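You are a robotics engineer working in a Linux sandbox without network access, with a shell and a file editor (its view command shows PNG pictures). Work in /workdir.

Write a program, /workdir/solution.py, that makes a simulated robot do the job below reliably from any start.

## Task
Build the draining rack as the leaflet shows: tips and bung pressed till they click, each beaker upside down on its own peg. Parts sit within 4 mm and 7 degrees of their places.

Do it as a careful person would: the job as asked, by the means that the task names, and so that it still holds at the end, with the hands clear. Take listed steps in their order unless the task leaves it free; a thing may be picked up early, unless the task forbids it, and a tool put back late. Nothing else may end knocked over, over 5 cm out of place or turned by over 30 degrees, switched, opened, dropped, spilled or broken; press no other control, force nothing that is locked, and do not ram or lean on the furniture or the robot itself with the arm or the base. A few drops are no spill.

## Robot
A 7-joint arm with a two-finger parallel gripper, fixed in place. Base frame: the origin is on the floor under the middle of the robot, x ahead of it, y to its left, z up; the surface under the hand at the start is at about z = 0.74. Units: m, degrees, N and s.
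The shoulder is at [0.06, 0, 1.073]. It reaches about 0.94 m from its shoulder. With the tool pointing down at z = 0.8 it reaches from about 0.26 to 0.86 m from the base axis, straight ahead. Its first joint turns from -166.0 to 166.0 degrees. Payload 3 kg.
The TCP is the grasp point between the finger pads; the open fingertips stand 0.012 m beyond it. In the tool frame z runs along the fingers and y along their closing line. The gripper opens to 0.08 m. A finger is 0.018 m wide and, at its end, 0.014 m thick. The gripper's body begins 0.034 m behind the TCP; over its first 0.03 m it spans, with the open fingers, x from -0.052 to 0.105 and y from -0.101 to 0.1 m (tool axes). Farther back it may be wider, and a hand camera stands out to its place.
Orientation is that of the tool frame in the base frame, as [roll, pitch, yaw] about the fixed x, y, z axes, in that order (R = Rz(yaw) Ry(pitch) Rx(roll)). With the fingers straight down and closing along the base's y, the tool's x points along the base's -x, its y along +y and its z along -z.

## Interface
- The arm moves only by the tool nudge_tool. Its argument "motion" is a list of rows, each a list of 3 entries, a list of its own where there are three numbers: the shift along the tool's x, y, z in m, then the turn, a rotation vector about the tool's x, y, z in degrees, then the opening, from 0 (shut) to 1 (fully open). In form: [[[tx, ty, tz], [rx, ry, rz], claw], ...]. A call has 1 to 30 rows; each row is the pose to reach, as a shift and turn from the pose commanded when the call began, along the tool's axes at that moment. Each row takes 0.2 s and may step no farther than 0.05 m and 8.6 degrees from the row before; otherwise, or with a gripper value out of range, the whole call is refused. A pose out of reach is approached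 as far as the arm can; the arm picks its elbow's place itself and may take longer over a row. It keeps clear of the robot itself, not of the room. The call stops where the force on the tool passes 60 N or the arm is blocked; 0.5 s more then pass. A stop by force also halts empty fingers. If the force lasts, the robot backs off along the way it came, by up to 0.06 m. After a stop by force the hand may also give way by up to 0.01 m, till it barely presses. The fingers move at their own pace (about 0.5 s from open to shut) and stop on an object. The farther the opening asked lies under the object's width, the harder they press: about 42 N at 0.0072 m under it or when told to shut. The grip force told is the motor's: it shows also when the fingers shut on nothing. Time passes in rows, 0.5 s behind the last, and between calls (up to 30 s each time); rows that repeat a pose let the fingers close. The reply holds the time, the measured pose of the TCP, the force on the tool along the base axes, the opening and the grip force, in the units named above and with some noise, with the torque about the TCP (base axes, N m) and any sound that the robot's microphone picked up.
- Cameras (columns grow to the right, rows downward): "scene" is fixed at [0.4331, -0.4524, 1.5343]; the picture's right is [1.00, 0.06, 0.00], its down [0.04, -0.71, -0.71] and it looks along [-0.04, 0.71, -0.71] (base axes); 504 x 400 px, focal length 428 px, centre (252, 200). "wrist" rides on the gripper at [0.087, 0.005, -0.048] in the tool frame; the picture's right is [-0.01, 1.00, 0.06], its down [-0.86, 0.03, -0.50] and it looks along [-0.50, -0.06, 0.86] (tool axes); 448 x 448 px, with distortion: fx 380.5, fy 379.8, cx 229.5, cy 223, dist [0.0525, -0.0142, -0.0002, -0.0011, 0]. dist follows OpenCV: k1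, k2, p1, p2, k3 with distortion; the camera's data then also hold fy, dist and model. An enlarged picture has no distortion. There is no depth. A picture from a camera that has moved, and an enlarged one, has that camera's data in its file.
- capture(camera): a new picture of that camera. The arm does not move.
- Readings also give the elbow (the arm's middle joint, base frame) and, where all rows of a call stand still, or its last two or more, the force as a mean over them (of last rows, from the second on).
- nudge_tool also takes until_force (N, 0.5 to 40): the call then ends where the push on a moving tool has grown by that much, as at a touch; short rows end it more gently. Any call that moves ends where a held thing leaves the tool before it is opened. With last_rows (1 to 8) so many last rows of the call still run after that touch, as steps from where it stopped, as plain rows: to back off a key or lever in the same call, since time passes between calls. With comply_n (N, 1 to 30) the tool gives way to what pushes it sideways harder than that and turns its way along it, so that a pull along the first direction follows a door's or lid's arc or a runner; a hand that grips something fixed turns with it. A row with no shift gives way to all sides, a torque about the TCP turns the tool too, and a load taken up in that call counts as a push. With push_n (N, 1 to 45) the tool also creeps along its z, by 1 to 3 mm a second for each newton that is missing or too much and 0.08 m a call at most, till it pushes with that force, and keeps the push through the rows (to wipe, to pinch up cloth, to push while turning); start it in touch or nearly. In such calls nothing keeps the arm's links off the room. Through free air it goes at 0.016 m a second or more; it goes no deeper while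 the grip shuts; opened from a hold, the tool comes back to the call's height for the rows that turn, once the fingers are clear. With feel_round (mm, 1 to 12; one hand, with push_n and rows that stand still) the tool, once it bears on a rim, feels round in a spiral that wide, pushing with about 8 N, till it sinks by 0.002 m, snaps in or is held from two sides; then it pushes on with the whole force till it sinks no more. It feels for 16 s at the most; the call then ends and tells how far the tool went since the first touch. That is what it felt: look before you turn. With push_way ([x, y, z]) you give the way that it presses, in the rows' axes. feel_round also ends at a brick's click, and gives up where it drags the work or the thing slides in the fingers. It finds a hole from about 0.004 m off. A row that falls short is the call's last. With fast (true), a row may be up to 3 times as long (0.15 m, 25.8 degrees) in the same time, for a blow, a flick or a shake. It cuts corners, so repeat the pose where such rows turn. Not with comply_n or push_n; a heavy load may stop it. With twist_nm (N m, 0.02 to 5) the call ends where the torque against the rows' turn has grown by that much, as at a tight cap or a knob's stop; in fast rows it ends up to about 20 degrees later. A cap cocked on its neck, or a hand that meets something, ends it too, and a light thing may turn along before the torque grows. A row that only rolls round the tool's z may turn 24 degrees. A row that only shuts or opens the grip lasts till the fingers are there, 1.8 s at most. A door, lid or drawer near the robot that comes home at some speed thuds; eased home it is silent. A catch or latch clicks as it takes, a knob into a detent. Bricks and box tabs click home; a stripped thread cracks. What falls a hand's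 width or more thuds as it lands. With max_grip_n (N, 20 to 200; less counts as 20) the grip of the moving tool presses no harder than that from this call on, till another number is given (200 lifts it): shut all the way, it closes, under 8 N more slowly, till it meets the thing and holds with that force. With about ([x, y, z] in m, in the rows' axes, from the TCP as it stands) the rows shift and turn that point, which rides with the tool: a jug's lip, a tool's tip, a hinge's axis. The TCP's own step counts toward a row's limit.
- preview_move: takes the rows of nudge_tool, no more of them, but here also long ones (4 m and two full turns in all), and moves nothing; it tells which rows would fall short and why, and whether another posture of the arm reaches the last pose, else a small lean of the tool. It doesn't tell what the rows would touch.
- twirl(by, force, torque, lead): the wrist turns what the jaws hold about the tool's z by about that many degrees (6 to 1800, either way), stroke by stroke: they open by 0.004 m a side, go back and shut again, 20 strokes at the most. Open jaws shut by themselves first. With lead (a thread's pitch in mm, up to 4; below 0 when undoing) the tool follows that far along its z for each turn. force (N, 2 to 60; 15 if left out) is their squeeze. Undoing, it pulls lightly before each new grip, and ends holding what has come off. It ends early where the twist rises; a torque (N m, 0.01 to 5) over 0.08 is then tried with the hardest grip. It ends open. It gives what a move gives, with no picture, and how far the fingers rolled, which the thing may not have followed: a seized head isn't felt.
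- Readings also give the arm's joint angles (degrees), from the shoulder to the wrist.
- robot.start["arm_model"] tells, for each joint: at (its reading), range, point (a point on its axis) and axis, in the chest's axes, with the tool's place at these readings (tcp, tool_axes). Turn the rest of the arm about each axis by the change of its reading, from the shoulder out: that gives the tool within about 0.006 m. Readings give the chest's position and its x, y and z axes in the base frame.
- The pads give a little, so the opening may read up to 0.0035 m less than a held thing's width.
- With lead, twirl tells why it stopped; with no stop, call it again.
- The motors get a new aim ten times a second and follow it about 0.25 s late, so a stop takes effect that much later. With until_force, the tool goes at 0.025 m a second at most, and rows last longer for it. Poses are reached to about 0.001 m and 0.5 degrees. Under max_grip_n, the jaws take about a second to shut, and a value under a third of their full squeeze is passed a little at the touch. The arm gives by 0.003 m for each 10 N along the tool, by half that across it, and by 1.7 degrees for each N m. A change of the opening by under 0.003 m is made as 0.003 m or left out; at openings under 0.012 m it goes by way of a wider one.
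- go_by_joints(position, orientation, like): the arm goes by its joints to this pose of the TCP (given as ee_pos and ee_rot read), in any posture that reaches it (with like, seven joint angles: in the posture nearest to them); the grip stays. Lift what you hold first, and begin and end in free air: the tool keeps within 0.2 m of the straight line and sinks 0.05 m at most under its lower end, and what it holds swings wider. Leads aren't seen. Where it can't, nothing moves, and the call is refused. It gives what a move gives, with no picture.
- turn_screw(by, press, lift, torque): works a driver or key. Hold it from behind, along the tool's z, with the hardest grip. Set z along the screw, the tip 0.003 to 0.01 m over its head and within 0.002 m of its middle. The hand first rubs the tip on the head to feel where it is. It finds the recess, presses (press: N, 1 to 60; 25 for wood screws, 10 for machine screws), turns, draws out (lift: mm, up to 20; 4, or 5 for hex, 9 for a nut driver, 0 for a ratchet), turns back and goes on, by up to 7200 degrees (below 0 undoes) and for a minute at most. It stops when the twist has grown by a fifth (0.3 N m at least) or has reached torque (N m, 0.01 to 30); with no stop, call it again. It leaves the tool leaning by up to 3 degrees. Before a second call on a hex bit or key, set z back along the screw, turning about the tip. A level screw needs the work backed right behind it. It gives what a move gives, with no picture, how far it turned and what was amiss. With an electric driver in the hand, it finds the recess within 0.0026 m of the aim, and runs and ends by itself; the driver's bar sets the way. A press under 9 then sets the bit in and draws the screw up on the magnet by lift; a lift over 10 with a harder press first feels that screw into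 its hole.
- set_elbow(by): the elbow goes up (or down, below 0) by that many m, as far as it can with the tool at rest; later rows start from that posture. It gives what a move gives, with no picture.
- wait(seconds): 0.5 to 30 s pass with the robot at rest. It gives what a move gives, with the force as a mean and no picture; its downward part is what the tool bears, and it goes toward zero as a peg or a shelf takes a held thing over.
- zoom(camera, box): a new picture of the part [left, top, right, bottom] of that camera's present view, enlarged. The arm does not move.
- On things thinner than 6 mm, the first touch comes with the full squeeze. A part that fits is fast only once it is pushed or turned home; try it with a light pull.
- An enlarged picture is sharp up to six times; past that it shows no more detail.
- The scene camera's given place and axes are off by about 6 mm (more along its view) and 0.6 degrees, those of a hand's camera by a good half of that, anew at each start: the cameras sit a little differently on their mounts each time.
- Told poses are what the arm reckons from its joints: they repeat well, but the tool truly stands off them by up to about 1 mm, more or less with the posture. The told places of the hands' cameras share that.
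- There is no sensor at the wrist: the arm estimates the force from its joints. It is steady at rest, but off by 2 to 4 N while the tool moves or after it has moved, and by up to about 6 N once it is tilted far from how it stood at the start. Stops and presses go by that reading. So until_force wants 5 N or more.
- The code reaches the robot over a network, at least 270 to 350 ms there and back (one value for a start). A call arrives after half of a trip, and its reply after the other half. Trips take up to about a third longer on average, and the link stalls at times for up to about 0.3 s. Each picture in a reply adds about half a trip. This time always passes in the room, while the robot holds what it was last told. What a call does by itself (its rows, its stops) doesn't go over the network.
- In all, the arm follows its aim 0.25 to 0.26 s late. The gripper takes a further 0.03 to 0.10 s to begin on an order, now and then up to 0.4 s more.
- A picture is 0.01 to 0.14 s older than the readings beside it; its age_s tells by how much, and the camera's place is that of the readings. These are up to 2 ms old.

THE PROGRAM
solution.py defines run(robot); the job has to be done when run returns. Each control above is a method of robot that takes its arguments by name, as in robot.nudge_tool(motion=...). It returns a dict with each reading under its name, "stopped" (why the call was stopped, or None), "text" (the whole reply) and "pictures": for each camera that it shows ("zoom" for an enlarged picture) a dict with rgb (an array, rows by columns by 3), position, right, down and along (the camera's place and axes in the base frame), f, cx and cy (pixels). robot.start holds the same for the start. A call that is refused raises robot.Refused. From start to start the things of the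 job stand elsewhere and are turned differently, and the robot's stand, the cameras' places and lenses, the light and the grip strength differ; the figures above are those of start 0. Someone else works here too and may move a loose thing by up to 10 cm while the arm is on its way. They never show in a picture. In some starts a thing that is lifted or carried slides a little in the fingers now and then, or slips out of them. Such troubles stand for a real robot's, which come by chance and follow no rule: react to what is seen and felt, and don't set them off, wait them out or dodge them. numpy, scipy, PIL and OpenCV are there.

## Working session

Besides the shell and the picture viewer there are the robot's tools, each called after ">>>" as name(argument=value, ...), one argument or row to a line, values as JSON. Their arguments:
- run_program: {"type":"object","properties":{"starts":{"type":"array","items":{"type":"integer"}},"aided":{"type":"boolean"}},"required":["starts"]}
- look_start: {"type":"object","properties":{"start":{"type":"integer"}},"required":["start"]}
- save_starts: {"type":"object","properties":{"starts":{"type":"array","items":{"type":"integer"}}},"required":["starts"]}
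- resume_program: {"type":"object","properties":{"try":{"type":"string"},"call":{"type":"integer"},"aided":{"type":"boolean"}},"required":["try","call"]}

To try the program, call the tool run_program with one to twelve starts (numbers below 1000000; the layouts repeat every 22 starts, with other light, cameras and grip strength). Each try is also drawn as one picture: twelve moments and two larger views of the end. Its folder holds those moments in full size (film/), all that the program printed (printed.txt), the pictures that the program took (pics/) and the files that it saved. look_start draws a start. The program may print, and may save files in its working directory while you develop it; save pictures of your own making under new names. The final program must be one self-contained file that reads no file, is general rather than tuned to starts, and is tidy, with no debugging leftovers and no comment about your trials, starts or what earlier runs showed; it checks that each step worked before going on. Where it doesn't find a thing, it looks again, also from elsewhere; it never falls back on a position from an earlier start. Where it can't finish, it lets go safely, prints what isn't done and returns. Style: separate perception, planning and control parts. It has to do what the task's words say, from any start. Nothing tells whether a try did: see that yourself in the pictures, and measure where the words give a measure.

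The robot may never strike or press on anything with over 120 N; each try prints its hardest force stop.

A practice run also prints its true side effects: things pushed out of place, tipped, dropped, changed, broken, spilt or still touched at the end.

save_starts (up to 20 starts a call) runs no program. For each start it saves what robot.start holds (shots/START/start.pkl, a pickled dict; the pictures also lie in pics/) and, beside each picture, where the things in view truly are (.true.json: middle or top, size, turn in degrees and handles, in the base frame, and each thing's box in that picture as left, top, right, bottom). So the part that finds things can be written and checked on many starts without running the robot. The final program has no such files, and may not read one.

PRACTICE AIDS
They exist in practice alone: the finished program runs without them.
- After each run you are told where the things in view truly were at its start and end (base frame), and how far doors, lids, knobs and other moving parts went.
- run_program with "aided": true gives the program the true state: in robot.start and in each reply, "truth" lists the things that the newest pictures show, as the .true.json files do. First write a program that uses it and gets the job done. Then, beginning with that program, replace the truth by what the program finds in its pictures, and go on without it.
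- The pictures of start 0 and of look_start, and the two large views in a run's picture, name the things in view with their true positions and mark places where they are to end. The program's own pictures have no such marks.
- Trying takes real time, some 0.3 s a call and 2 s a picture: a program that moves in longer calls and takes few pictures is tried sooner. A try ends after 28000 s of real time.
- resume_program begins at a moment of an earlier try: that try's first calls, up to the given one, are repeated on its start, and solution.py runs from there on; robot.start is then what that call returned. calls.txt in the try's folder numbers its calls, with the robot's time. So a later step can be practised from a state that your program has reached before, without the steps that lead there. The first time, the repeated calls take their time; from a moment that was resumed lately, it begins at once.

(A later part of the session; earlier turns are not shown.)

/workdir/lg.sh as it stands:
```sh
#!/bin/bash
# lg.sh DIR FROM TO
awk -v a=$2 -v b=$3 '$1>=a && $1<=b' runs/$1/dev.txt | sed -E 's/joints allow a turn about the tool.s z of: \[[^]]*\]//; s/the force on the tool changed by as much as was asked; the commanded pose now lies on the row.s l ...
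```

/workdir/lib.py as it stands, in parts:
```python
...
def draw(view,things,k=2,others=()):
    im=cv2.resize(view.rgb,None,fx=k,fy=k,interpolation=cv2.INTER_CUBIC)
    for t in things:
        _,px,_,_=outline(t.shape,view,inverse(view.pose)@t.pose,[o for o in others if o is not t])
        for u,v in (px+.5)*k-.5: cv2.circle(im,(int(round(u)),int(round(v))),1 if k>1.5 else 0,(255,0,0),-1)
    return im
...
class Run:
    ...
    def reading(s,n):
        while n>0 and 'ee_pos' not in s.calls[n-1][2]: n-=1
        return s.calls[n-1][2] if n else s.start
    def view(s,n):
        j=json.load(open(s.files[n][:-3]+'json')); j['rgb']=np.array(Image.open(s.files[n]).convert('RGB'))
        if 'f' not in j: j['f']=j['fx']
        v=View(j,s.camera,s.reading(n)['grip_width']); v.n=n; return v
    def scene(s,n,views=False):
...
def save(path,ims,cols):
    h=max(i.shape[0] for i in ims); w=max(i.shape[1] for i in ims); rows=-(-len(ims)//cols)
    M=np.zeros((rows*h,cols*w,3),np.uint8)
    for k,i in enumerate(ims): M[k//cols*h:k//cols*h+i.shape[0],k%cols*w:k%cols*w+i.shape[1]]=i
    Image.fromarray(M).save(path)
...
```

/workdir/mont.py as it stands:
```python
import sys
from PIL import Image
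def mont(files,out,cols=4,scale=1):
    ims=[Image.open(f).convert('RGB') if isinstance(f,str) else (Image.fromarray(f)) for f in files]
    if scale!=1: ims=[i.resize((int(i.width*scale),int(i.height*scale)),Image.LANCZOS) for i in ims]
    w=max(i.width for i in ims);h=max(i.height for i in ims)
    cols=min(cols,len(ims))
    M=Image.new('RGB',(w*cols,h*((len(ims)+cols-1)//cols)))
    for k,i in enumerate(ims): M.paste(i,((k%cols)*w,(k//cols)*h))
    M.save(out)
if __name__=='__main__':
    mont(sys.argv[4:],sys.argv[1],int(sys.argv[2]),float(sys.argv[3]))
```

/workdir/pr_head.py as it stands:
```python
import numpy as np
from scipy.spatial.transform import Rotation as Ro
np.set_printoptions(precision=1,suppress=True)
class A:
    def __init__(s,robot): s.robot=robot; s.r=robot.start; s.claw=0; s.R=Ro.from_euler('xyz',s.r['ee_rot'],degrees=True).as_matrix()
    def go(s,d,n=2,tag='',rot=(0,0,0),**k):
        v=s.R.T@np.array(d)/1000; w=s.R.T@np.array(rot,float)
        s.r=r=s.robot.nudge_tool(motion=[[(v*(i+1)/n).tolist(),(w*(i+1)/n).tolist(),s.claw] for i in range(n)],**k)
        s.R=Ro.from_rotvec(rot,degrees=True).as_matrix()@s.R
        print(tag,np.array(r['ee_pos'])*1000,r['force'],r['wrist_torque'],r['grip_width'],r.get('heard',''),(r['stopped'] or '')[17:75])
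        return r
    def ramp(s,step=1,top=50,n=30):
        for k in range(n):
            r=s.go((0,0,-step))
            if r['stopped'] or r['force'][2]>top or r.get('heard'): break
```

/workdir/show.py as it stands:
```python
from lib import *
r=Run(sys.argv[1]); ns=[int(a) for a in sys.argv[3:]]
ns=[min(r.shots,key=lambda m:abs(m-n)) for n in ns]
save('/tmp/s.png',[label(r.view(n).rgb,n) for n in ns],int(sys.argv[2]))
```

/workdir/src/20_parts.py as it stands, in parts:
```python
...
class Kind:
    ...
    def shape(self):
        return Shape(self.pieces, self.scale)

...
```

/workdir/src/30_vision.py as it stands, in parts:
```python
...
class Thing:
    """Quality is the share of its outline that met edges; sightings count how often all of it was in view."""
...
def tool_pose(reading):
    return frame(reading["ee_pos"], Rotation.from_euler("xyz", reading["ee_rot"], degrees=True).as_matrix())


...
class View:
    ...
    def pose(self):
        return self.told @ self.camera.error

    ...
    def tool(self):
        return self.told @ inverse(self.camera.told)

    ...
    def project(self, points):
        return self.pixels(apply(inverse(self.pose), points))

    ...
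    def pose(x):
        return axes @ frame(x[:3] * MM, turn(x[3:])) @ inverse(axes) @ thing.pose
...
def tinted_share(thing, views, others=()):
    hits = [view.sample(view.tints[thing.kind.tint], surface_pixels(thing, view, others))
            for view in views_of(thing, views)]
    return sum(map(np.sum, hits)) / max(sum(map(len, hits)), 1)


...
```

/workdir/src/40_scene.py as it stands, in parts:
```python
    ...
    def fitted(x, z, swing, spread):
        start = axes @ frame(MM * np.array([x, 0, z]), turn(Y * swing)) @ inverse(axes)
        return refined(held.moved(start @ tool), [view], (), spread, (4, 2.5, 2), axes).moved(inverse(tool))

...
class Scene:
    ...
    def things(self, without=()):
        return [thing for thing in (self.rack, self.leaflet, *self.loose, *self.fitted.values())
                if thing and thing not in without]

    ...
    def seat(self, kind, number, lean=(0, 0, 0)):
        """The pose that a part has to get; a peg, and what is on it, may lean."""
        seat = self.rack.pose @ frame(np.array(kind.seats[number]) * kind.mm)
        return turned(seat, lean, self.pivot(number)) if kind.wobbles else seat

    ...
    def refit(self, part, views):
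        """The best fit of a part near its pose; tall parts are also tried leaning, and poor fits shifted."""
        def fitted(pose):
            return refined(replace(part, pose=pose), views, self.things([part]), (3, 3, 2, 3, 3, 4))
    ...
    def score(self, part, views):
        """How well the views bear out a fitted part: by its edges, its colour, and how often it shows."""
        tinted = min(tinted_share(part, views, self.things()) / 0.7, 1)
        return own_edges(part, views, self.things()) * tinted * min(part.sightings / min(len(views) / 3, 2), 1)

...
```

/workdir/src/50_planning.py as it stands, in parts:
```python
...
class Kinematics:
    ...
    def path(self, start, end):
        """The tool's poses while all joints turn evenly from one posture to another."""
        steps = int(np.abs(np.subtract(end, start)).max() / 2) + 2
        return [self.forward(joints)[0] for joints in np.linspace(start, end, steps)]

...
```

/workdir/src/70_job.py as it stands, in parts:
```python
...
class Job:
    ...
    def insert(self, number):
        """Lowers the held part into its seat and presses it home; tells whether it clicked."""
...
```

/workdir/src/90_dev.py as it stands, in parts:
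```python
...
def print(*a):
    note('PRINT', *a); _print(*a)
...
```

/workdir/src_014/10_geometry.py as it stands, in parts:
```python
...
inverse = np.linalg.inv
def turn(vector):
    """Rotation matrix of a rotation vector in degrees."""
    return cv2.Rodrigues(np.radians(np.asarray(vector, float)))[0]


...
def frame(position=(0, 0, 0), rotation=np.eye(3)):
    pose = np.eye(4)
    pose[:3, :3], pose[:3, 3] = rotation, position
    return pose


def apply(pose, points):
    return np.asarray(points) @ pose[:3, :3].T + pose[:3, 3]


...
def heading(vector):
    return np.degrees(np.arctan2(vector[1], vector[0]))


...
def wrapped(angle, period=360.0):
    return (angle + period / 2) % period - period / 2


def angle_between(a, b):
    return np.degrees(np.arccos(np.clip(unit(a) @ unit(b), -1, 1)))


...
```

View /tmp/s.png

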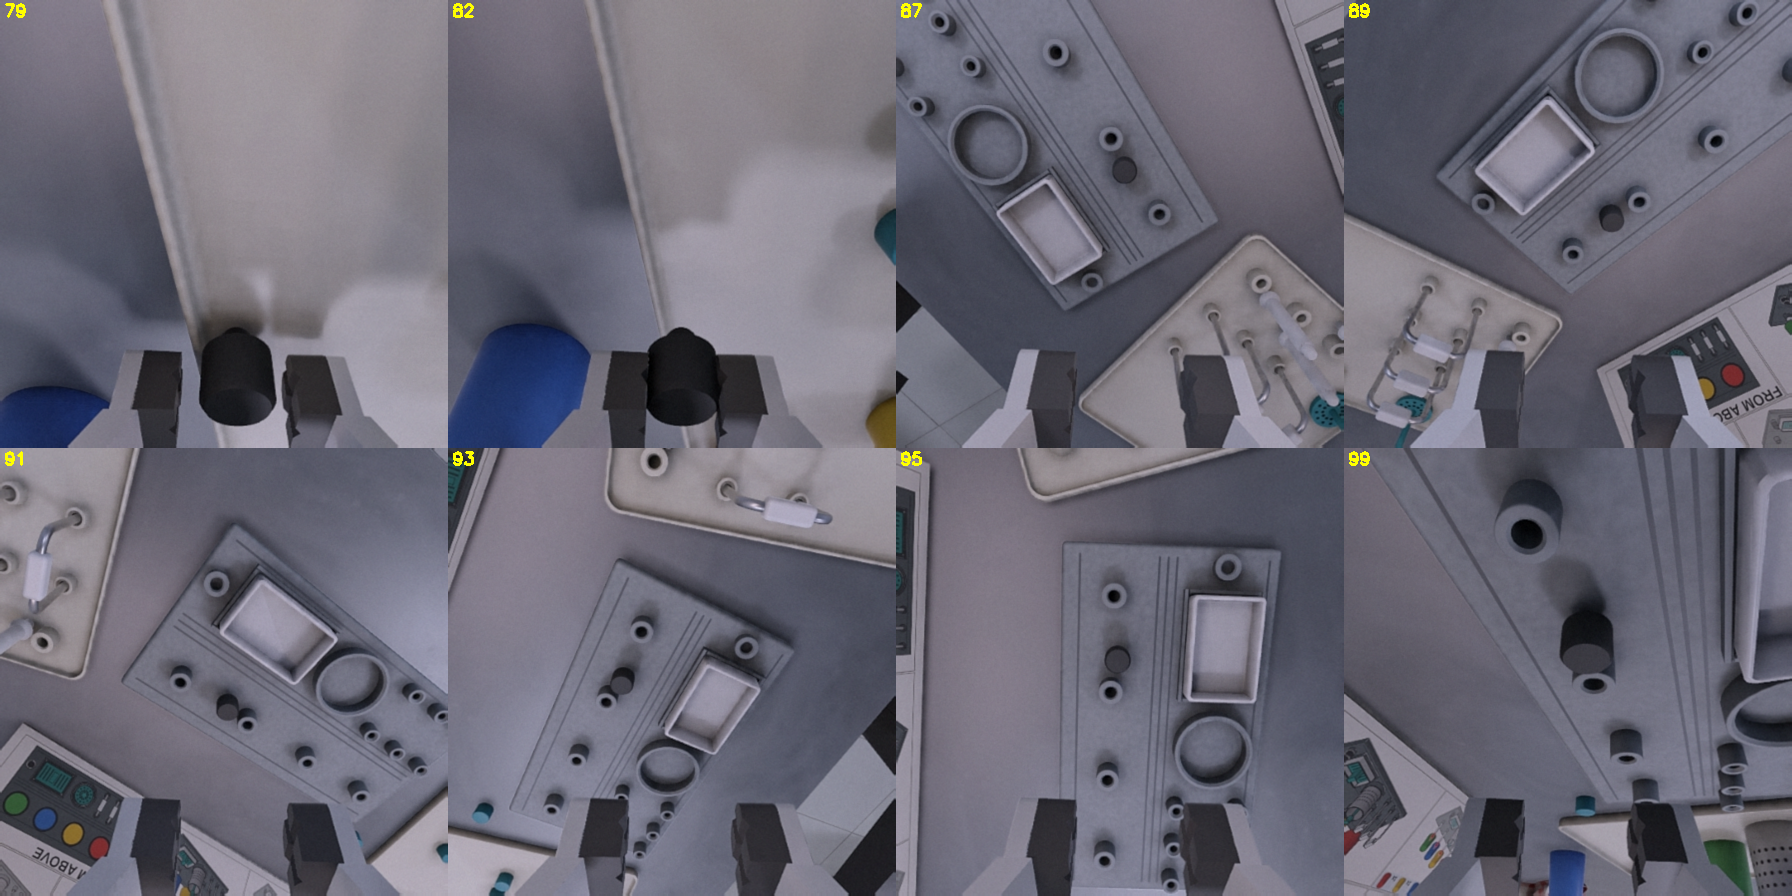

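```bash
cd /workdir && cat > /tmp/tri.py <<'E'
import sys; sys.path.insert(0,'/workdir')
from lib import *
r=Run('020_start47'); sc=r.scene(85)
px={87:(1124-896,170),89:(1611-1344,218),91:(227,707-448),93:(623-448,681-448),95:(1117-896,661-448),99:(1586-1344,657-448)}
V={n:r.view(n) for n in px}
res=least_squares(lambda p:np.concatenate([V[n].project(p)-px[n] for n in px]),[.56,-.1,.79])
print(res.x*1000,(res.x[2]-sc.level)*1000,res.fun)
k=sc.kinds['bung']; t=Thing(k.shape,frame(res.x-Z*k.shape.high[2]),k)
t=sc.refit(t,list(V.values())); print(t.quality,t.tilt,(t.pose[2,3]-sc.level)*1000,sc.score(t,list(V.values())[:4]),tinted_share(t,list(V.values()),sc.things()), apply(inverse(sc.rack.pose),t.pose[:3,3])/k.mm)
ims=[]
for n,v in V.items():
    im=draw(v,[t],4); c=(v.project(t.middle)*4).astype(int); ims.append(im[c[1]-200:c[1]+200,c[0]-200:c[0]+200])
save('/tmp/s.png',ims,3)
print(r.calls[82][2]['text'])
E
python3 /tmp/tri.py
```

```text
[ 565.34 -105.13  782.13] 35.04584255980625 [ 0.12  0.77  1.16  2.67  0.56  3.73 -1.44  3.42  0.79 -0.11  1.02 -3.05]
0.7488262679668478 0.34601019502648445 15.462182484356713 0.6548185591595138 0.9900990099009901 [66.99 41.9  16.51]
time_s: 216.8
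ee_pos: [0.5332, -0.1293, 0.8361]
ee_rot: [179.9, 0.1, 113.3]
force: [-0.1, 0.2, -0.2]
wrist_torque: [0.01, 0.24, -0.03]
grip_width: 0.0
finger_force: 44.9
joint angles: [-10.7, 15.5, -4.2, 139.3, 2.7, 25.1, 49.5]
elbow: [0.2199, -0.037, 1.355]
joints allow a turn about the tool's z of: [110.0, -300.0]
chest position: [-0.0001, -0.0001, 1.0729]
chest axes: [[1.0, 0.0, 0.0], [0.0, 1.0, 0.0], [0.0, 0.0, 1.0]]
stopped in row 21: the held thing left the tool; the commanded pose is now the measured one
```

View /tmp/s.png

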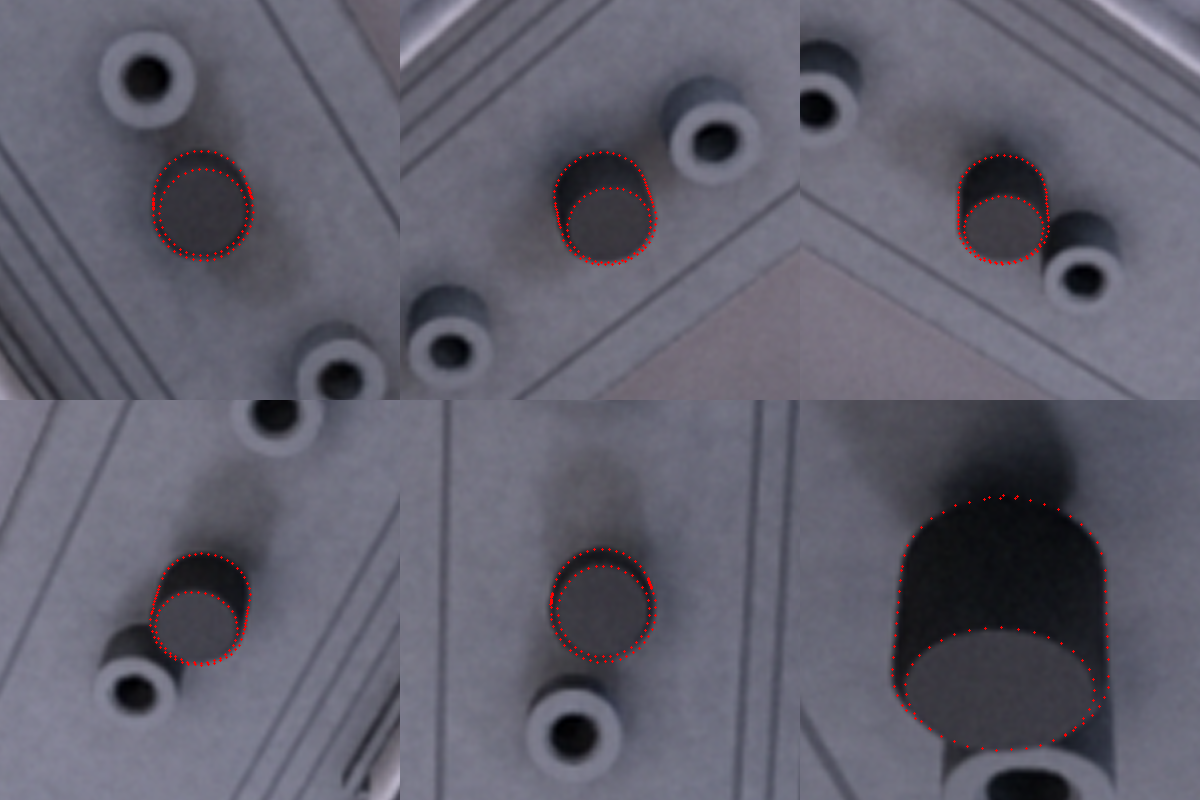

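```bash
cd /workdir && ./lg.sh 020_start49 96 171 | cut -c1-165 | grep -v "go_by"; python3 show.py 020_start49 4 102 104 111 113 140 147 162 167
```

```text
 96 update bung True 2 [0.2 -0.1 -0.5] [-0.4 0.2 -1.2] q 0.71 z 3.7 tilt 0.6
 97 > nudge 4 t239 [401.9 543.2 782.5] F [0.4 0.1 0.2] w29.5 g0 j3 -4
 98 > nudge 6 {'until_force': 8} t241 [402. 543.2 763.2] F [-0.6 1.4 0.3] w29.5 g0 j3 -3
 99 update bung True 3 [-0.2 -0.2 0.3] [-0.1 0.6 -0.6] q 0.66 z 4.0 tilt 0.8
100 > nudge 2 {'max_grip_n': 200} t243 [402. 543.3 763.4] F [-0.6 1.4 0.3] w19.8 g22 j3 -3
101 > nudge 5 t245 [401.8 543. 793.1] F [-0.2 -0.7 0.4] w19.8 g22 j3 -4
102 hand bung 0 w 19.8 r 0.78 | [-0.7 -0.5 -0.4] [0. -0.1 -0. ] q 0.68 | [-0.2 -0.5 -0.8] [0. -0. -0.] q 0.72 | [0.2 -0.5 -1. ] [0.2 2.2 -0.1] q 0.70
103 > nudge 18 t250 [604.1 197.6 797.8] F [0.7 0.6 0.6] w19.8 g22 j3 -35
104 hand bung 0 w 19.8 r 0.78 | [-0.1 -0.1 -0.1] [-0. 0. -0.] q 0.78 | [-0.1 -0.1 -0.1] [-0. 0. -0.] q 0.78 | [-0.1 -0.1 -0.1] [-0. 0. -0.] q 0.78
104 rack [-0.5 0.3 0.1] [0. 0. 0.2] q 0.81 s 0.11
105 > nudge 1 t252 [604.1 197.9 793.9] F [0.8 -0.3 -0.4] w19.8 g22 j3 -34
106 > nudge 7 {'until_force': 7} t254 [605.4 198.3 783.5] F [0.7 0.1 2.9] w19.8 g22 j3 -33 stopped in row 5: TOUCH
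106 touch [1.2 0.2 7. ] [0.1 -0.2 -0. ]
107 > nudge 3 t256 [605. 198.5 782.9] F [-0.6 0.2 9.6] w19.8 g22 j3 -33
108 > nudge 3 t257 [604.8 198.1 782.5] F [-3.1 0.4 14.7] w19.8 g22 j3 -33
109 > nudge 2 t258 [604.1 198. 783.1] F [2.1 0.9 3.6] w19.8 g22 j3 -33
109 pressed [-0.1 -0.1 6.6] [0.1 -0.3 -0. ] False
110 > nudge 4 t260 [603. 197.7 798.4] F [2.3 0.8 0.2] w19.8 g22 j3 -35
111 hand bung 0 w 19.8 r 0.78 | [-0. -0. -0.] [-0. -0. -0.] q 0.77 | [-0.1 -0. 0. ] [-0. -0. -0.] q 0.77 | [-0.2 -0. 0.1] [-0. 0. -0.] q 0.77
112 > nudge 6 t263 [602.8 198.1 797.2] F [0.8 -0.3 1.1] w19.8 g22 j3 -29
113 hand bung 0 w 19.8 r 0.78 | [0. -0. -0.] [-0. 0. 0.] q 0.76 | [-0. -0. 0.] [-0. -0. 0.] q 0.76 | [0. -0. -0.] [-0. 0. 0.] q 0.76
113 rack [-0.3 0.1 0. ] [0. 0. -0.] q 0.67 s 0.10
114 > nudge 1 t264 [602.9 198.2 793.7] F [0.6 0.5 0.7] w19.8 g22 j3 -29
115 > nudge 7 {'until_force': 7} t266 [603. 198.8 783.4] F [0. -0.3 3.4] w19.8 g22 j3 -27 stopped in row 6: TOUCH
115 touch [-0.7 0.5 6.9] [-0.2 0.3 -0.2]
116 > nudge 3 {'push_n': 10, 'feel_round': 3} t284 [599.8 195.1 783.6] F [6.7 0.4 7.2] w19.8 g22 j3 -27 went: [-0.0036, -0.0035, 0.0005]
116 felt [-3.9 -3.2 7.1] [0. -0.3 -0. ]
117 > nudge 3 t285 [600. 195.7 783. ] F [4.5 0.2 12.5] w19.8 g22 j3 -27
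118 > nudge 1 t286 [599.6 195.8 783.1] F [6.8 -0.2 9.4] w19.8 g22 j3 -27
118 pressed [-4.1 -2.5 6.6] [0.1 -0.2 -0. ] False
119 > nudge 4 t288 [596.8 196.5 794.2] F [1.6 0.4 0.3] w19.8 g22 j3 -28
120 hand bung 0 w 19.8 r 0.78 | [-0.3 -0. -0.2] [-0. 0.1 -0. ] q 0.67 | [0. -0. -0.4] [0. 0.3 0. ] q 0.69 | [0.3 -0. -0.5] [0. 1.7 -0. ] q 0.73
121 > nudge 3 t290 [603.8 197.8 798.1] F [1.2 1.7 0.7] w19.8 g22 j3 -28
122 hand bung 0 w 19.8 r 0.78 | [0. -0. -0.1] [-0. 0.2 0. ] q 0.73 | [0.1 -0. -0.1] [-0. 0.3 0. ] q 0.73 | [0.6 0. -0.3] [-0. 1.3 0. ] q 0.77
122 rack [-1.5 -0.6 -0.1] [0. 0. -0.9] q 0.65 s 0.10
123 > nudge 1 t292 [600.2 196.8 793.3] F [1.3 0.3 -1.3] w19.8 g22 j3 -28
124 > nudge 7 {'until_force': 7} t294 [600.1 197. 783.4] F [1.1 0.8 2.6] w19.8 g22 j3 -27 stopped in row 6: TOUCH
124 touch [0.3 -0.1 7.3] [0.1 -0. -0. ]
125 > nudge 3 {'push_n': 10, 'feel_round': 3} t311 [598. 200.4 783.6] F [-2. -1.8 7.7] w19.8 g23 j3 -27 went: [-0.0022, 0.003, 0.0009]
125 felt [-1.8 3.3 7.5] [0.1 0.1 0. ]
126 > nudge 3 t313 [598.3 200.5 783.6] F [-3.6 -1.8 14.4] w19.8 g22 j3 -27
127 > nudge 1 t314 [599. 201. 783.7] F [-2. -1.2 9.7] w19.8 g22 j3 -27
127 pressed [-0.8 3.9 7.6] [0.1 0.1 -0.1] False
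128 > nudge 4 t315 [599.8 201.5 795.1] F [0.5 0.5 0.3] w19.8 g22 j3 -28
129 hand bung 0 w 19.8 r 0.78 | [-0.1 -0.1 -0.1] [-0. 0.2 0. ] q 0.46 | [-0.1 -0.1 -0.1] [-0. 0.2 0. ] q 0.46 | [1.8 -0. -1. ] [0. 5. 0.] q 0.67
130 > nudge 3 t318 [599.5 197.6 798. ] F [0.2 -0.2 0.3] w19.8 g22 j3 -29
131 hand bung 0 w 19.8 r 0.78 | [-0. 0. -0.1] [-0. 0.2 0. ] q 0.51 | [0.2 0. -0.3] [-0. 0.6 0. ] q 0.52 | [1.4 0.1 -0.7] [-0. 3.9 -0. ] q 0.73
131 rack [-1.2 2.3 0.3] [-0. 0. -0.4] q 0.68 s 0.11
132 > nudge 1 t319 [597.6 198.7 794.2] F [0.7 1.4 1. ] w19.8 g22 j3 -29
133 > nudge 7 {'until_force': 7} t321 [598.2 199.3 782.9] F [0.5 0.1 1.5] w19.8 g22 j3 -27 stopped in row 6: TOUCH
133 touch [0.6 0. 6.6] [-0.1 -0.2 -0.1]
134 > nudge 3 {'push_n': 10, 'feel_round': 3} t339 [598.1 196.9 782.8] F [0.9 3.3 8.8] w19.8 g22 j3 -27 went: [0.0003, -0.0022, -0.0001]
134 felt [0.5 -2.4 6.5] [0.1 -0.1 -1.1]
135 > nudge 3 t340 [598. 197.1 782.7] F [-0.3 3.6 12.7] w19.8 g22 j3 -27
136 > nudge 1 t341 [598. 197.1 782.7] F [1.4 4.3 8.1] w19.8 g22 j3 -27
136 pressed [0.4 -2.2 6.4] [-0.1 -0.1 0.1] False
137 > nudge 4 t343 [596.7 194.7 793.5] F [0.7 -0.2 -0.9] w19.8 g22 j3 -28
138 hand bung 2 w 19.8 r 0.78 | [0.1 0. 0. ] [0. 0.1 -0. ] q 0.42 | [0.1 0. 0. ] [0. 0.1 -0. ] q 0.42 | [1.9 0.1 -1.1] [-0. 6.4 -0. ] q 0.65
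138 PRINT Setback at the bung: the bung doesn't go into its seat
139 > nudge 6 t346 [596.8 194.8 833.4] F [1.8 1. -0.9] w19.8 g21 j3 -32
140 hand bung 0 w 19.8 r 0.78 | [0. 0. 0.] [0. 0.1 -0. ] q 0.67 | [0. 0. 0.] [0. 0.1 -0. ] q 0.67 | [6.8 0.1 -4.3] [0. 8.5 -0.1] q 0.68
141 > nudge 14 t350 [379.4 528.2 790.7] F [0.6 -0.5 0.7] w19.8 g22 j3 -1
142 hand bung 0 w 19.8 r 0.78 | [0. 0. 0.] [0. 0.1 -0. ] q 0.66 | [-0. 0. 0.1] [0. 0.1 -0. ] q 0.67 | [6.4 0. -4.1] [0. 8.5 -0. ] q 0.68
143 > nudge 13 {'until_force': 6} t354 [378.7 526.7 762.3] F [0.5 -0.7 1.4] w19.8 g22 j3 -1 stopped in row 9: TOUCH
143 down [0.1 -0.4 2.3] [-0.1 -0.1 0.4]
144 > nudge 2 t355 [378.7 526.7 762.2] F [0.7 -0.4 0.6] w29.9 g0 j3 -1
145 > nudge 6 t357 [379.1 527. 815.6] F [1.7 0.2 0.1] w29.9 g0 j3 -1
145 SEARCH_NEAR [378.4 524.9 751.5]
146 > nudge 18 t362 [352.3 533.7 969.2] F [0.6 0.9 0.2] w29.9 g0 j3 -9
148 > nudge 13 t366 [339.4 490.7 964.6] F [0.9 0.7 0. ] w29.9 g0 j3 -6
150 > nudge 13 t370 [405.9 480.3 964.1] F [0.4 0.5 -0.3] w29.9 g0 j3 -3
152 > nudge 13 t374 [428.2 544. 963.5] F [0.9 -0.7 0.6] w29.9 g0 j3 8
153 rack [-0.4 1. 0. ] [-0. 0. -0.5] q 0.70 s 1.03
153 found bung [384.2 540.2 749.1] score 0.67>0.68 tilt 94 flip 0.83
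153 missing [] level 734.9 scale 0.999 [31.3 -121.6 79.7 139.8]
153 TAKE bung [384.2 540.2 749.1] Spot tilt 94>90 cost 3.2 pitch 100 w 21 real 900
154 > nudge 10 t382 [392.6 562.7 914.3] F [0.2 -0.3 0.5] w29.9 g0 j3 -4
156 > nudge 15 t387 [330.5 502. 902.7] F [0.3 0.8 0.5] w29.9 g0 j3 -12
158 > nudge 8 t390 [384.1 539.7 804.5] F [0.3 0.8 1. ] w29.9 g0 j3 -2
159 update bung True 3 [0.2 0.1 -0.9] [3.6 -0.9 -0.5] q 0.74 z 3.6 tilt 90.8
160 > nudge 4 t393 [384.8 539.9 779.3] F [1.5 -0.1 0.6] w29.9 g0 j3 -2
161 > nudge 7 {'until_force': 8} t395 [385.1 539.7 755.1] F [1.2 -1.2 0.7] w29.9 g0 j3 -2
162 update bung True 4 [0.1 0. -0.3] [1.4 -1.2 -0.1] q 0.75 z 3.8 tilt 89.0
163 > nudge 2 {'max_grip_n': 200} t397 [385. 539.7 755.1] F [0.8 -1.2 0.3] w19.8 g22 j3 -2
164 > nudge 5 t399 [384.7 539.5 784.9] F [0.4 -0.5 0.1] w19.8 g22 j3 -2
165 hand bung 0 w 19.8 r 0.84 | [-0.3 -0.6 -0.1] [0. -0. -0.] q 0.84 | [-0.1 -0.6 -0.4] [0. 0.1 0. ] q 0.85 | [-0.6 -0.6 0. ] [0.1 -0.2 -0. ] q 0.86
166 > nudge 14 t403 [128.9 765.3 784. ] F [0.6 -0.5 0.6] w19.8 g21 j3 14
167 hand bung 0 w 19.8 r 0.84 | [-0.1 -0.1 -0. ] [0. 0. 0.] q 0.85 | [-0.1 -0.1 -0. ] [0. 0. 0.] q 0.85 | [-0.1 -0.1 -0. ] [0. 0. 0.] q 0.85
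168 > nudge 13 {'until_force': 6} t407 [129. 764.7 751.2] F [1.7 0.4 0.5] w19.8 g22 j3 12 stopped in row 10: TOUCH
168 down [0.8 0.3 -1.9] [-0.3 0.1 -0.4]
169 > nudge 2 t408 [129. 764.6 751.2] F [1.7 0.5 0. ] w29.9 g0 j3 12
170 > nudge 6 t410 [128.7 765.1 806. ] F [0.6 0.7 0.1] w29.9 g0 j3 13
170 SEARCH_NEAR [129. 765.6 745.4]
171 > nudge 1 t411 [129.6 764.3 819.8] F [-0.2 -1.3 -1.1] w29.9 g0 j3 13
```

View /tmp/s.png

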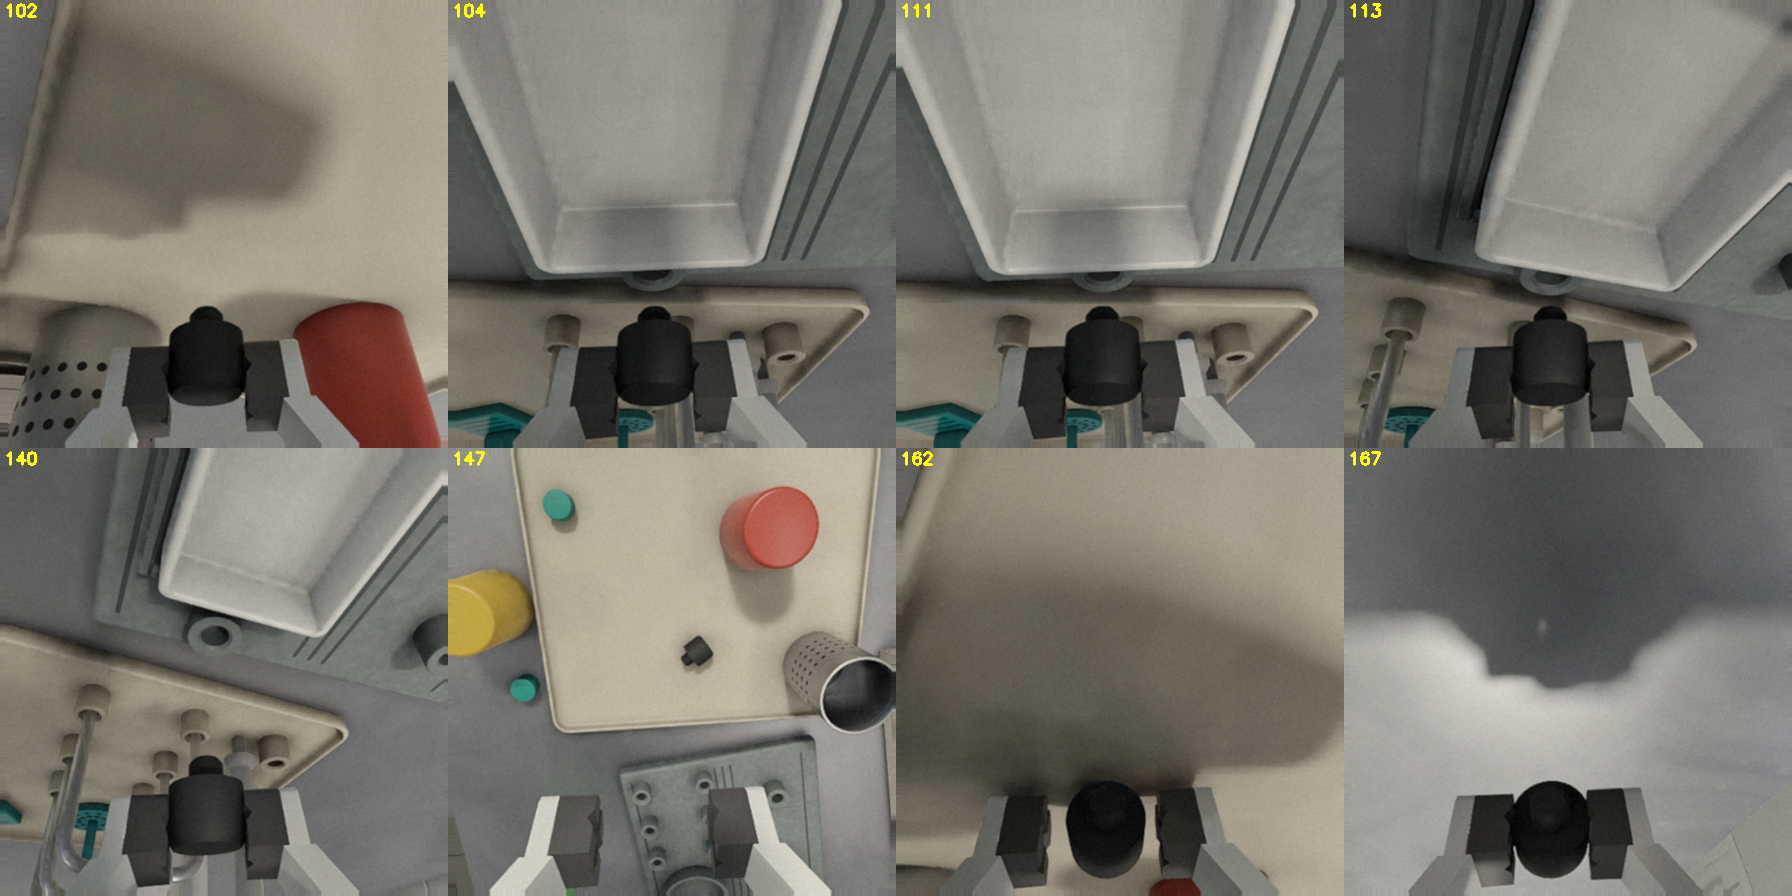

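```bash
cd /workdir && cat presses.py; python3 presses.py bung runs/020_* runs/014_* | cut -c1-260; grep -h "TOP PRESS" runs/020_*/dev.txt
```

```text
import sys,re,glob
kinds=sys.argv[1].split(',')
for d in sys.argv[2:]:
    kind=None; cur=None
    for l in open(d+'/dev.txt'):
        if ' TAKE ' in l: kind=l.split()[2]
        if ' touch ' in l and kind in kinds:
            t=[float(x) for x in re.findall(r'-?\d+\.\d*',l)[:3]]; cur=['%s %s %s touch %.1f/%.1f'%(d[-7:],l.split()[0],kind,(t[0]**2+t[1]**2)**.5,t[2])]; z0=z-t[2]; big=t[2]>2.5
        m=re.search(r'> nudge.*? t\d+ \[(.*?)\] F \[(.*?)\]',l)
        if m:
            z=float(m[1].split()[2]); f=float(m[2].split()[2])
            if cur is not None:
                if ' g0 ' in l or z-z0>25:
                    if big: print(*cur)
                    cur=None
                else: cur.append(('FEEL' if 'feel' in l else '')+'(%.1f %.0fN)'%(z-z0,f)+('snap' if 'snap' in l else ''))
start45 99 bung touch 0.6/6.4 (4.8 13N) (3.4 20N) (3.5 3N)
start48 85 bung touch 0.3/5.3 (0.8 2N) (-0.5 15N)snap (-0.5 1N)
start49 133 bung touch 0.6/6.6 FEEL(6.5 9N) (6.4 13N) (6.4 8N) (17.2 -1N)
start55 86 bung touch 1.4/6.2 (4.8 9N) (4.1 20N) (3.1 23N) (2.8 26N) (3.1 3N)
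start56 87 bung touch 1.5/6.4 (3.7 9N) (-0.5 15N)snap (-0.5 24N) (-0.4 3N)
start23 107 bung touch 1.5/6.0 (5.5 15N) (-0.3 10N)snap (-0.8 30N) (-0.8 3N)
start24 97 bung touch 1.0/5.9 (3.5 12N) (-0.5 19N)snap (-0.5 29N) (-0.5 2N)
start25 86 bung touch 1.1/6.4 (4.8 14N) (4.2 29N) (-1.1 27N)snap (-1.1 4N)
start33 86 bung touch 1.1/5.8 (5.0 13N) (5.0 25N) (4.5 32N) (-1.6 28N)snap (-1.6 2N)
 97 TOP PRESS [0.6 1.  0.5] False
108 TOP PRESS [0.3 3.9 1.2] False
 95 TOP PRESS [0.4 0.5 0.5] False
 96 TOP PRESS [0.4 0.6 0.4] False
 96 TOP PRESS [0.1 3.3 0.9] False
```

```bash
cd /workdir && cat > /tmp/b49.py <<'E'
import sys,re; sys.path.insert(0,'/workdir')
from lib import *
import lib; lib.note=lambda *a:0
for d in sorted(glob.glob('runs/020_*'))+sorted(glob.glob('runs/014_*')):
    L=open(d+'/dev.txt').read().split('\n'); kind=None; n=None
    for l in L:
        if ' TAKE ' in l: kind=l.split()[2]
        if ' touch ' in l and kind=='bung': n=int(l.split()[0]); break
    if not n: continue
    r=Run(d); sc=r.scene(n); k=sc.kinds['bung']
    H=[h for h in r.D['held'] if h[0]<n and h[1]=='bung']
    T=tool_pose(r.reading(n)); S=sc.seat(k,0)
    e=next((i for i in range(n,n+14) if r.reading(i)['finger_force']<1),None)
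    R=turn(Z*heading(T[:3,0]))
    print(d[-7:],'pitch %.0f'%angle_between(T[:3,2],-Z),'yaw %4.0f'%wrapped(heading(T[:3,0])-heading(S[:3,0])),*[R.T@((T@h[2])-S)[:3,3]*1000 for h in H[-2:]], 'final-touch',e and R.T@(tool_pose(r.reading(e))-T)[:3,3]*1000,'g%.0f'%r.reading(n)['finger_force'])
r=Run('020_start49'); sc=r.scene(104); k=sc.kinds['bung']; ims=[]
for n in 104,111,113:
    v=r.view(n); h=[h for h in r.D['held'] if h[0]==n][0]
    things=[sc.rack,sc.fitted['dish',0],Thing(k.shape,v.tool@h[2],k)]
    ims.append(draw(v,things,3,things)[600:1300,400:1000])
save('/tmp/s.png',ims,3)
E
python3 /tmp/b49.py
```

```text
start36 pitch 10 yaw  170 [-0.54 -0.31 -0.75] [-0.94 -0.47 -0.45] final-touch [ 0.41 -0.07  1.1 ] g30
start44 pitch 0 yaw  180 [0.87 0.46 0.57] [0.48 0.85 0.74] final-touch [-0.43  0.27 -0.8 ] g23
start45 pitch 0 yaw -170 [1.62 0.39 7.18] [1.97 0.23 7.05] final-touch [-1.15  1.26 -4.1 ] g33
start48 pitch 0 yaw -170 [-0.48 -0.78  5.24] [-0.18 -0.46  5.2 ] final-touch [ 0.7   0.35 -5.9 ] g24
start49 pitch 10 yaw -180 [ 0.5  -1.88  6.53] [-0.13 -1.39  7.02] final-touch None g22
start50 pitch 10 yaw  -10 [ 0.49  1.08 -0.62] [ 0.27  0.94 -0.53] final-touch [-0.21 -1.59  1.3 ] g60
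start51 pitch 10 yaw  -20 [ 0.59 -0.48  0.41] [ 0.58 -0.5   0.39] final-touch [-0.67  0.59 -0.8 ] g34
start52 pitch 0 yaw  -20 [-0.17  0.35  0.43] [-0.53  0.14  0.56] final-touch [ 0.54  1.23 -1.  ] g37
start53 pitch 0 yaw -170 [ 0.64 -0.37  0.48] [ 0.54 -0.39  0.6 ] final-touch [-0.37  0.25 -1.1 ] g43
start55 pitch 1 yaw -170 [-1.19  0.73  6.06] [-1.2  0.8  6.1] final-touch [ 0.77 -0.85 -4.2 ] g44
start56 pitch 0 yaw  -10 [0.13 1.38 6.25] [-0.09  1.78  6.34] final-touch [-0.68 -1.89 -8.1 ] g41
start23 pitch 0 yaw -159 [-1.47 -1.71  6.14] [-1.18 -1.74  6.08] final-touch [ 0.64  0.92 -6.8 ] g23
start24 pitch 10 yaw  170 [ 1.33 -0.11  5.72] [1.05 0.44 5.89] final-touch [-1.92 -0.13 -7.5 ] g49
start25 pitch 1 yaw  -20 [0.54 1.09 6.65] [0.64 0.71 6.61] final-touch [-0.14  0.04 -8.3 ] g28
start26 pitch 1 yaw -170 [0.9  0.37 0.52] [0.46 0.68 0.71] final-touch [ 0.38 -1.01 -5.2 ] g21
start27 pitch 10 yaw -180 [0.67 0.85 0.75] [0.44 0.44 0.87] final-touch [-0.47 -0.26 -1.  ] g50
start29 pitch 9 yaw  -10 [-0.7  -0.11  0.95] [-0.77  0.17  0.98] final-touch [-0.95  0.62 -2.9 ] g37
start30 pitch 0 yaw  -10 [0.63 0.93 1.06] [0.33 0.86 1.25] final-touch [-0.3  -0.04 -1.4 ] g40
start32 pitch 0 yaw  -10 [0.11 0.73 0.88] [-0.04  0.86  1.02] final-touch [-0.34 -0.12 -5.9 ] g38
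start33 pitch 10 yaw  -10 [ 1.15 -0.01  6.1 ] [ 1.1  -0.16  6.11] final-touch [-1.85  0.37 -8.4 ] g54
start35 pitch 1 yaw   10 [-0.11 -0.16  0.86] [ 0.07 -0.4   0.77] final-touch [-0.37  0.35 -1.5 ] g43
```

View /tmp/s.png

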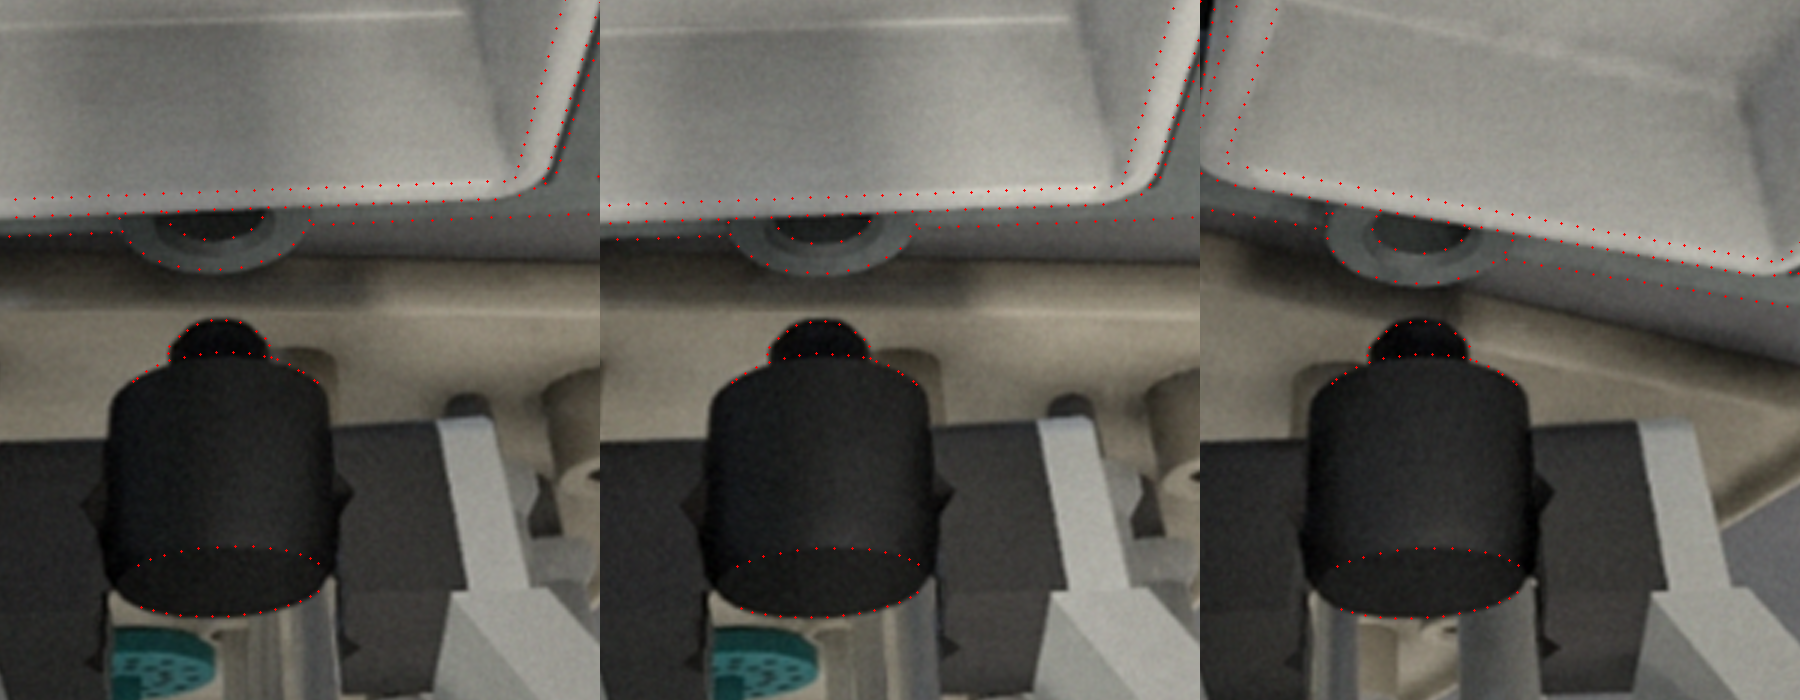

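```bash
cd /workdir && cat > touches.py <<'E'
import sys,re,collections,numpy as np
R=collections.defaultdict(list)
for d in sys.argv[1:]:
    for l in open(d+'/dev.txt'):
        if ' TAKE ' in l: kind=l.split()[2]
        if ' touch ' in l:
            t=[float(x) for x in re.findall(r'-?\d+\.\d*',l)[:3]]; R[kind].append((np.hypot(*t[:2]),t[2]))
for k,v in R.items():
    v=np.array(v); print(k,len(v),'lateral p50/p90/max',np.percentile(v[:,0],[50,90,100]).round(1),'z hist',dict(sorted(collections.Counter(np.rint(v[:,1]).astype(int).tolist()).items())))
E
python3 touches.py runs/020_* runs/014_*; grep -c felt runs/020_*/dev.txt runs/014_*/dev.txt | grep -v ":0"; python3 presses.py tip runs/020_* | awk '{split($5,a,"/"); if (a[2]>5.5) print}' | cut -c1-200;  python3 presses.py peg,hoop,pot,dish runs/020_* | awk '{split($5,a,"/"); if (a[2]>8.5 || $3=="dish") print}' | cut -c1-200
cat pr_head.py > solution.py; cat >> solution.py <<'E'
def run(robot):
    a=A(robot); print(np.array(a.r['ee_pos'])*1000)
    for n in (2,4,8,16):
        a.go((0,0,-8),n,'down%d'%n,until_force=7); a.go((0,0,0),2,'rest'); a.go((0,0,8),2,'up'); a.go((0,0,0),2,'rest')
    a.go((0,0,-8),3,'down',until_force=7)
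    for n in (3,8,24):
        z=a.r['ee_pos'][2]
        a.go((0,0,-10),n,'touch%d'%n,until_force=7); a.go((0,0,(z-a.r['ee_pos'][2])*1000),2,'up')
E
```

```text
dish 22 lateral p50/p90/max [0.6 0.9 1. ] z hist {-1: 8, 0: 14}
bung 24 lateral p50/p90/max [0.7 1.4 1.5] z hist {-1: 1, 0: 7, 1: 4, 5: 1, 6: 7, 7: 4}
grate 20 lateral p50/p90/max [0.8 1.1 1.2] z hist {-1: 2, 0: 16, 5: 1, 19: 1}
hoop 60 lateral p50/p90/max [0.5 0.9 1.2] z hist {-1: 2, 0: 27, 2: 2, 4: 2, 6: 2, 8: 7, 9: 13, 10: 5}
pot 24 lateral p50/p90/max [0.6 1.1 1.2] z hist {-1: 5, 0: 15, 14: 3, 17: 1}
insert 20 lateral p50/p90/max [0.7 1.1 1.6] z hist {-5: 1, -4: 2, -1: 6, 0: 10, 1: 1}
peg 80 lateral p50/p90/max [0.5 0.8 1.4] z hist {-1: 8, 0: 24, 2: 1, 3: 3, 4: 3, 5: 10, 6: 7, 7: 5, 8: 4, 9: 4, 10: 1, 11: 6, 12: 4}
tip 76 lateral p50/p90/max [0.8 1.3 1.7] z hist {-1: 3, 0: 4, 2: 3, 3: 4, 4: 8, 5: 6, 6: 19, 7: 26, 8: 3}
beaker 75 lateral p50/p90/max [0.6 1.1 2. ] z hist {-1: 2, 0: 67, 1: 3, 2: 3}
runs/020_start49/dev.txt:3
runs/020_start56/dev.txt:1
runs/014_start23/dev.txt:4
start44 353 tip touch 1.3/6.1 (4.0 10N) (-0.6 12N)snap (-0.9 20N) (-1.0 26N) (-0.7 3N)
start44 380 tip touch 0.4/5.6 (5.3 10N) (4.1 16N) (0.1 21N)snap (-0.2 27N) (0.7 0N)
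start45 394 tip touch 0.6/6.5 (4.2 8N) (-0.9 10N)snap (-0.9 20N) (-0.9 24N) (-0.9 2N)
start45 418 tip touch 0.8/6.6 (5.0 9N) (-0.6 12N)snap (-0.4 20N) (-0.4 25N) (-0.4 2N)
start45 443 tip touch 0.5/6.0 (3.5 8N) (-1.0 11N)snap (-1.0 21N) (-1.1 24N) (-1.0 1N)
start45 468 tip touch 0.4/5.7 (3.8 9N) (-1.1 13N)snap (-1.2 20N) (-1.1 26N) (-1.1 2N)
start48 382 tip touch 0.4/5.7 (3.5 11N) (-0.9 14N)snap (-0.9 23N) (-0.9 27N) (-0.9 4N)
start50 335 tip touch 0.8/7.2 (6.0 11N) (4.1 19N) (3.4 30N) (-0.8 28N)snap (-0.8 4N)
start50 360 tip touch 0.6/6.6 (5.4 12N) (3.2 21N) (-0.7 1N)snap (-0.7 0N)
start50 404 tip touch 0.2/6.9 (5.9 14N) (3.9 22N) (-0.5 20N)snap (-0.5 29N) (-0.4 3N)
start50 446 tip touch 0.4/6.3 (5.3 14N) (3.1 25N) (-1.1 25N)snap (-0.9 1N)
start51 369 tip touch 1.6/7.2 (5.7 11N) (4.4 18N) (-1.0 20N)snap (-1.1 26N) (-1.0 3N)
start51 394 tip touch 0.6/6.8 (4.5 9N) (-1.0 11N)snap (-1.0 24N) (-1.3 26N) (-1.1 3N)
start51 439 tip touch 1.3/6.6 (4.4 10N) (-0.8 14N)snap (-1.4 24N) (-1.3 3N)
start51 464 tip touch 1.2/6.6 (5.2 12N) (2.9 23N) (-1.2 21N)snap (-1.5 25N) (-1.2 3N)
start52 357 tip touch 1.0/7.5 (6.1 8N) (5.3 17N) (3.4 24N) (2.9 29N) (-1.1 30N)snap (-1.0 1N)
start52 403 tip touch 0.8/6.8 (5.1 11N) (3.1 18N) (-1.4 21N)snap (-1.4 24N) (-1.2 1N)
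start52 429 tip touch 1.3/7.3 (6.1 11N) (5.1 19N) (3.8 28N) (-2.1 24N) (-8.3 22N)snap (-8.2 2N)
start53 339 tip touch 0.7/7.3 (5.0 11N) (-0.4 12N)snap (-0.3 24N) (-0.5 25N) (-0.4 4N)
start53 364 tip touch 1.1/5.8 (3.6 12N) (-0.4 16N)snap (-0.5 25N) (-0.7 4N)
start56 363 tip touch 0.6/7.1 (5.0 10N) (-0.1 13N)snap (-0.3 22N) (-0.3 25N) (-0.2 5N)
start56 388 tip touch 0.8/7.4 (6.3 11N) (5.5 20N) (4.3 24N) (3.3 31N) (-1.3 3N)snap (-1.2 2N)
start56 415 tip touch 1.1/7.5 (6.5 12N) (4.5 20N) (3.7 28N) (0.0 29N)snap (0.0 3N)
start56 440 tip touch 0.9/7.6 (6.5 11N) (5.6 18N) (3.9 26N) (2.7 31N) (-0.8 3N)snap (-0.8 4N)
start36 128 hoop touch 0.7/9.3 (9.0 7N) (3.2 9N) (0.5 14N) (0.4 22N) (0.4 26N) (0.5 -1N)
start36 177 hoop touch 0.7/8.6 (8.4 8N) (2.4 7N) (0.1 16N) (0.1 25N) (0.2 -1N)
start45 155 hoop touch 0.2/9.1 (8.6 10N) (3.3 13N) (-0.3 17N) (-0.3 23N) (-0.4 27N) (-0.2 2N)
start45 201 hoop touch 0.2/8.7 (8.2 9N) (3.3 13N) (-0.3 13N) (-0.4 27N) (-0.2 1N)
start48 151 hoop touch 0.3/9.7 (9.2 10N) (5.9 15N) (-0.6 14N) (-0.8 25N) (-0.8 0N)
start48 175 hoop touch 0.1/10.4 (10.4 15N) (5.8 17N) (-0.3 15N) (-0.4 27N) (-0.4 -1N)
start48 200 hoop touch 0.6/9.6 (8.4 9N) (2.7 10N) (-0.1 19N) (-0.1 28N) (-0.1 0N)
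start51 153 hoop touch 0.6/8.6 (7.2 8N) (1.4 8N) (-0.2 18N) (-0.2 27N) (-0.1 -4N)
start51 201 hoop touch 0.3/9.6 (8.0 9N) (2.3 9N) (0.7 21N) (0.7 33N) (0.6 43N) (0.6 53N) (0.7 1N)
start51 295 peg touch 0.3/9.0 (8.3 8N) (4.9 14N) (-1.0 13N) (-1.0 25N) (-1.0 -2N)
start51 345 peg touch 0.3/9.5 (7.7 8N) (3.7 10N) (-0.7 14N) (-0.7 26N) (-0.6 -4N)
start52 193 hoop touch 0.3/9.3 (8.0 7N) (2.6 9N) (0.2 18N) (0.1 24N) (0.1 -1N)
start56 254 peg touch 0.6/11.0 (11.0 11N) (9.3 19N) (7.5 25N) (6.3 28N) (3.8 31N) (-0.2 33N) (-0.2 1N)
start56 280 peg touch 0.3/10.6 (10.6 11N) (9.4 21N) (8.3 25N) (7.1 29N) (4.6 33N) (0.8 33N) (-0.3 39N) (-0.3 -0N)
start56 309 peg touch 0.3/11.1 (11.0 13N) (9.2 20N) (8.3 24N) (7.0 29N) (4.7 31N) (0.8 32N) (-0.4 37N) (-0.4 0N)
start56 337 peg touch 0.2/11.9 (11.2 12N) (9.4 18N) (6.8 24N) (3.7 24N) (0.3 25N) (0.3 1N)
```

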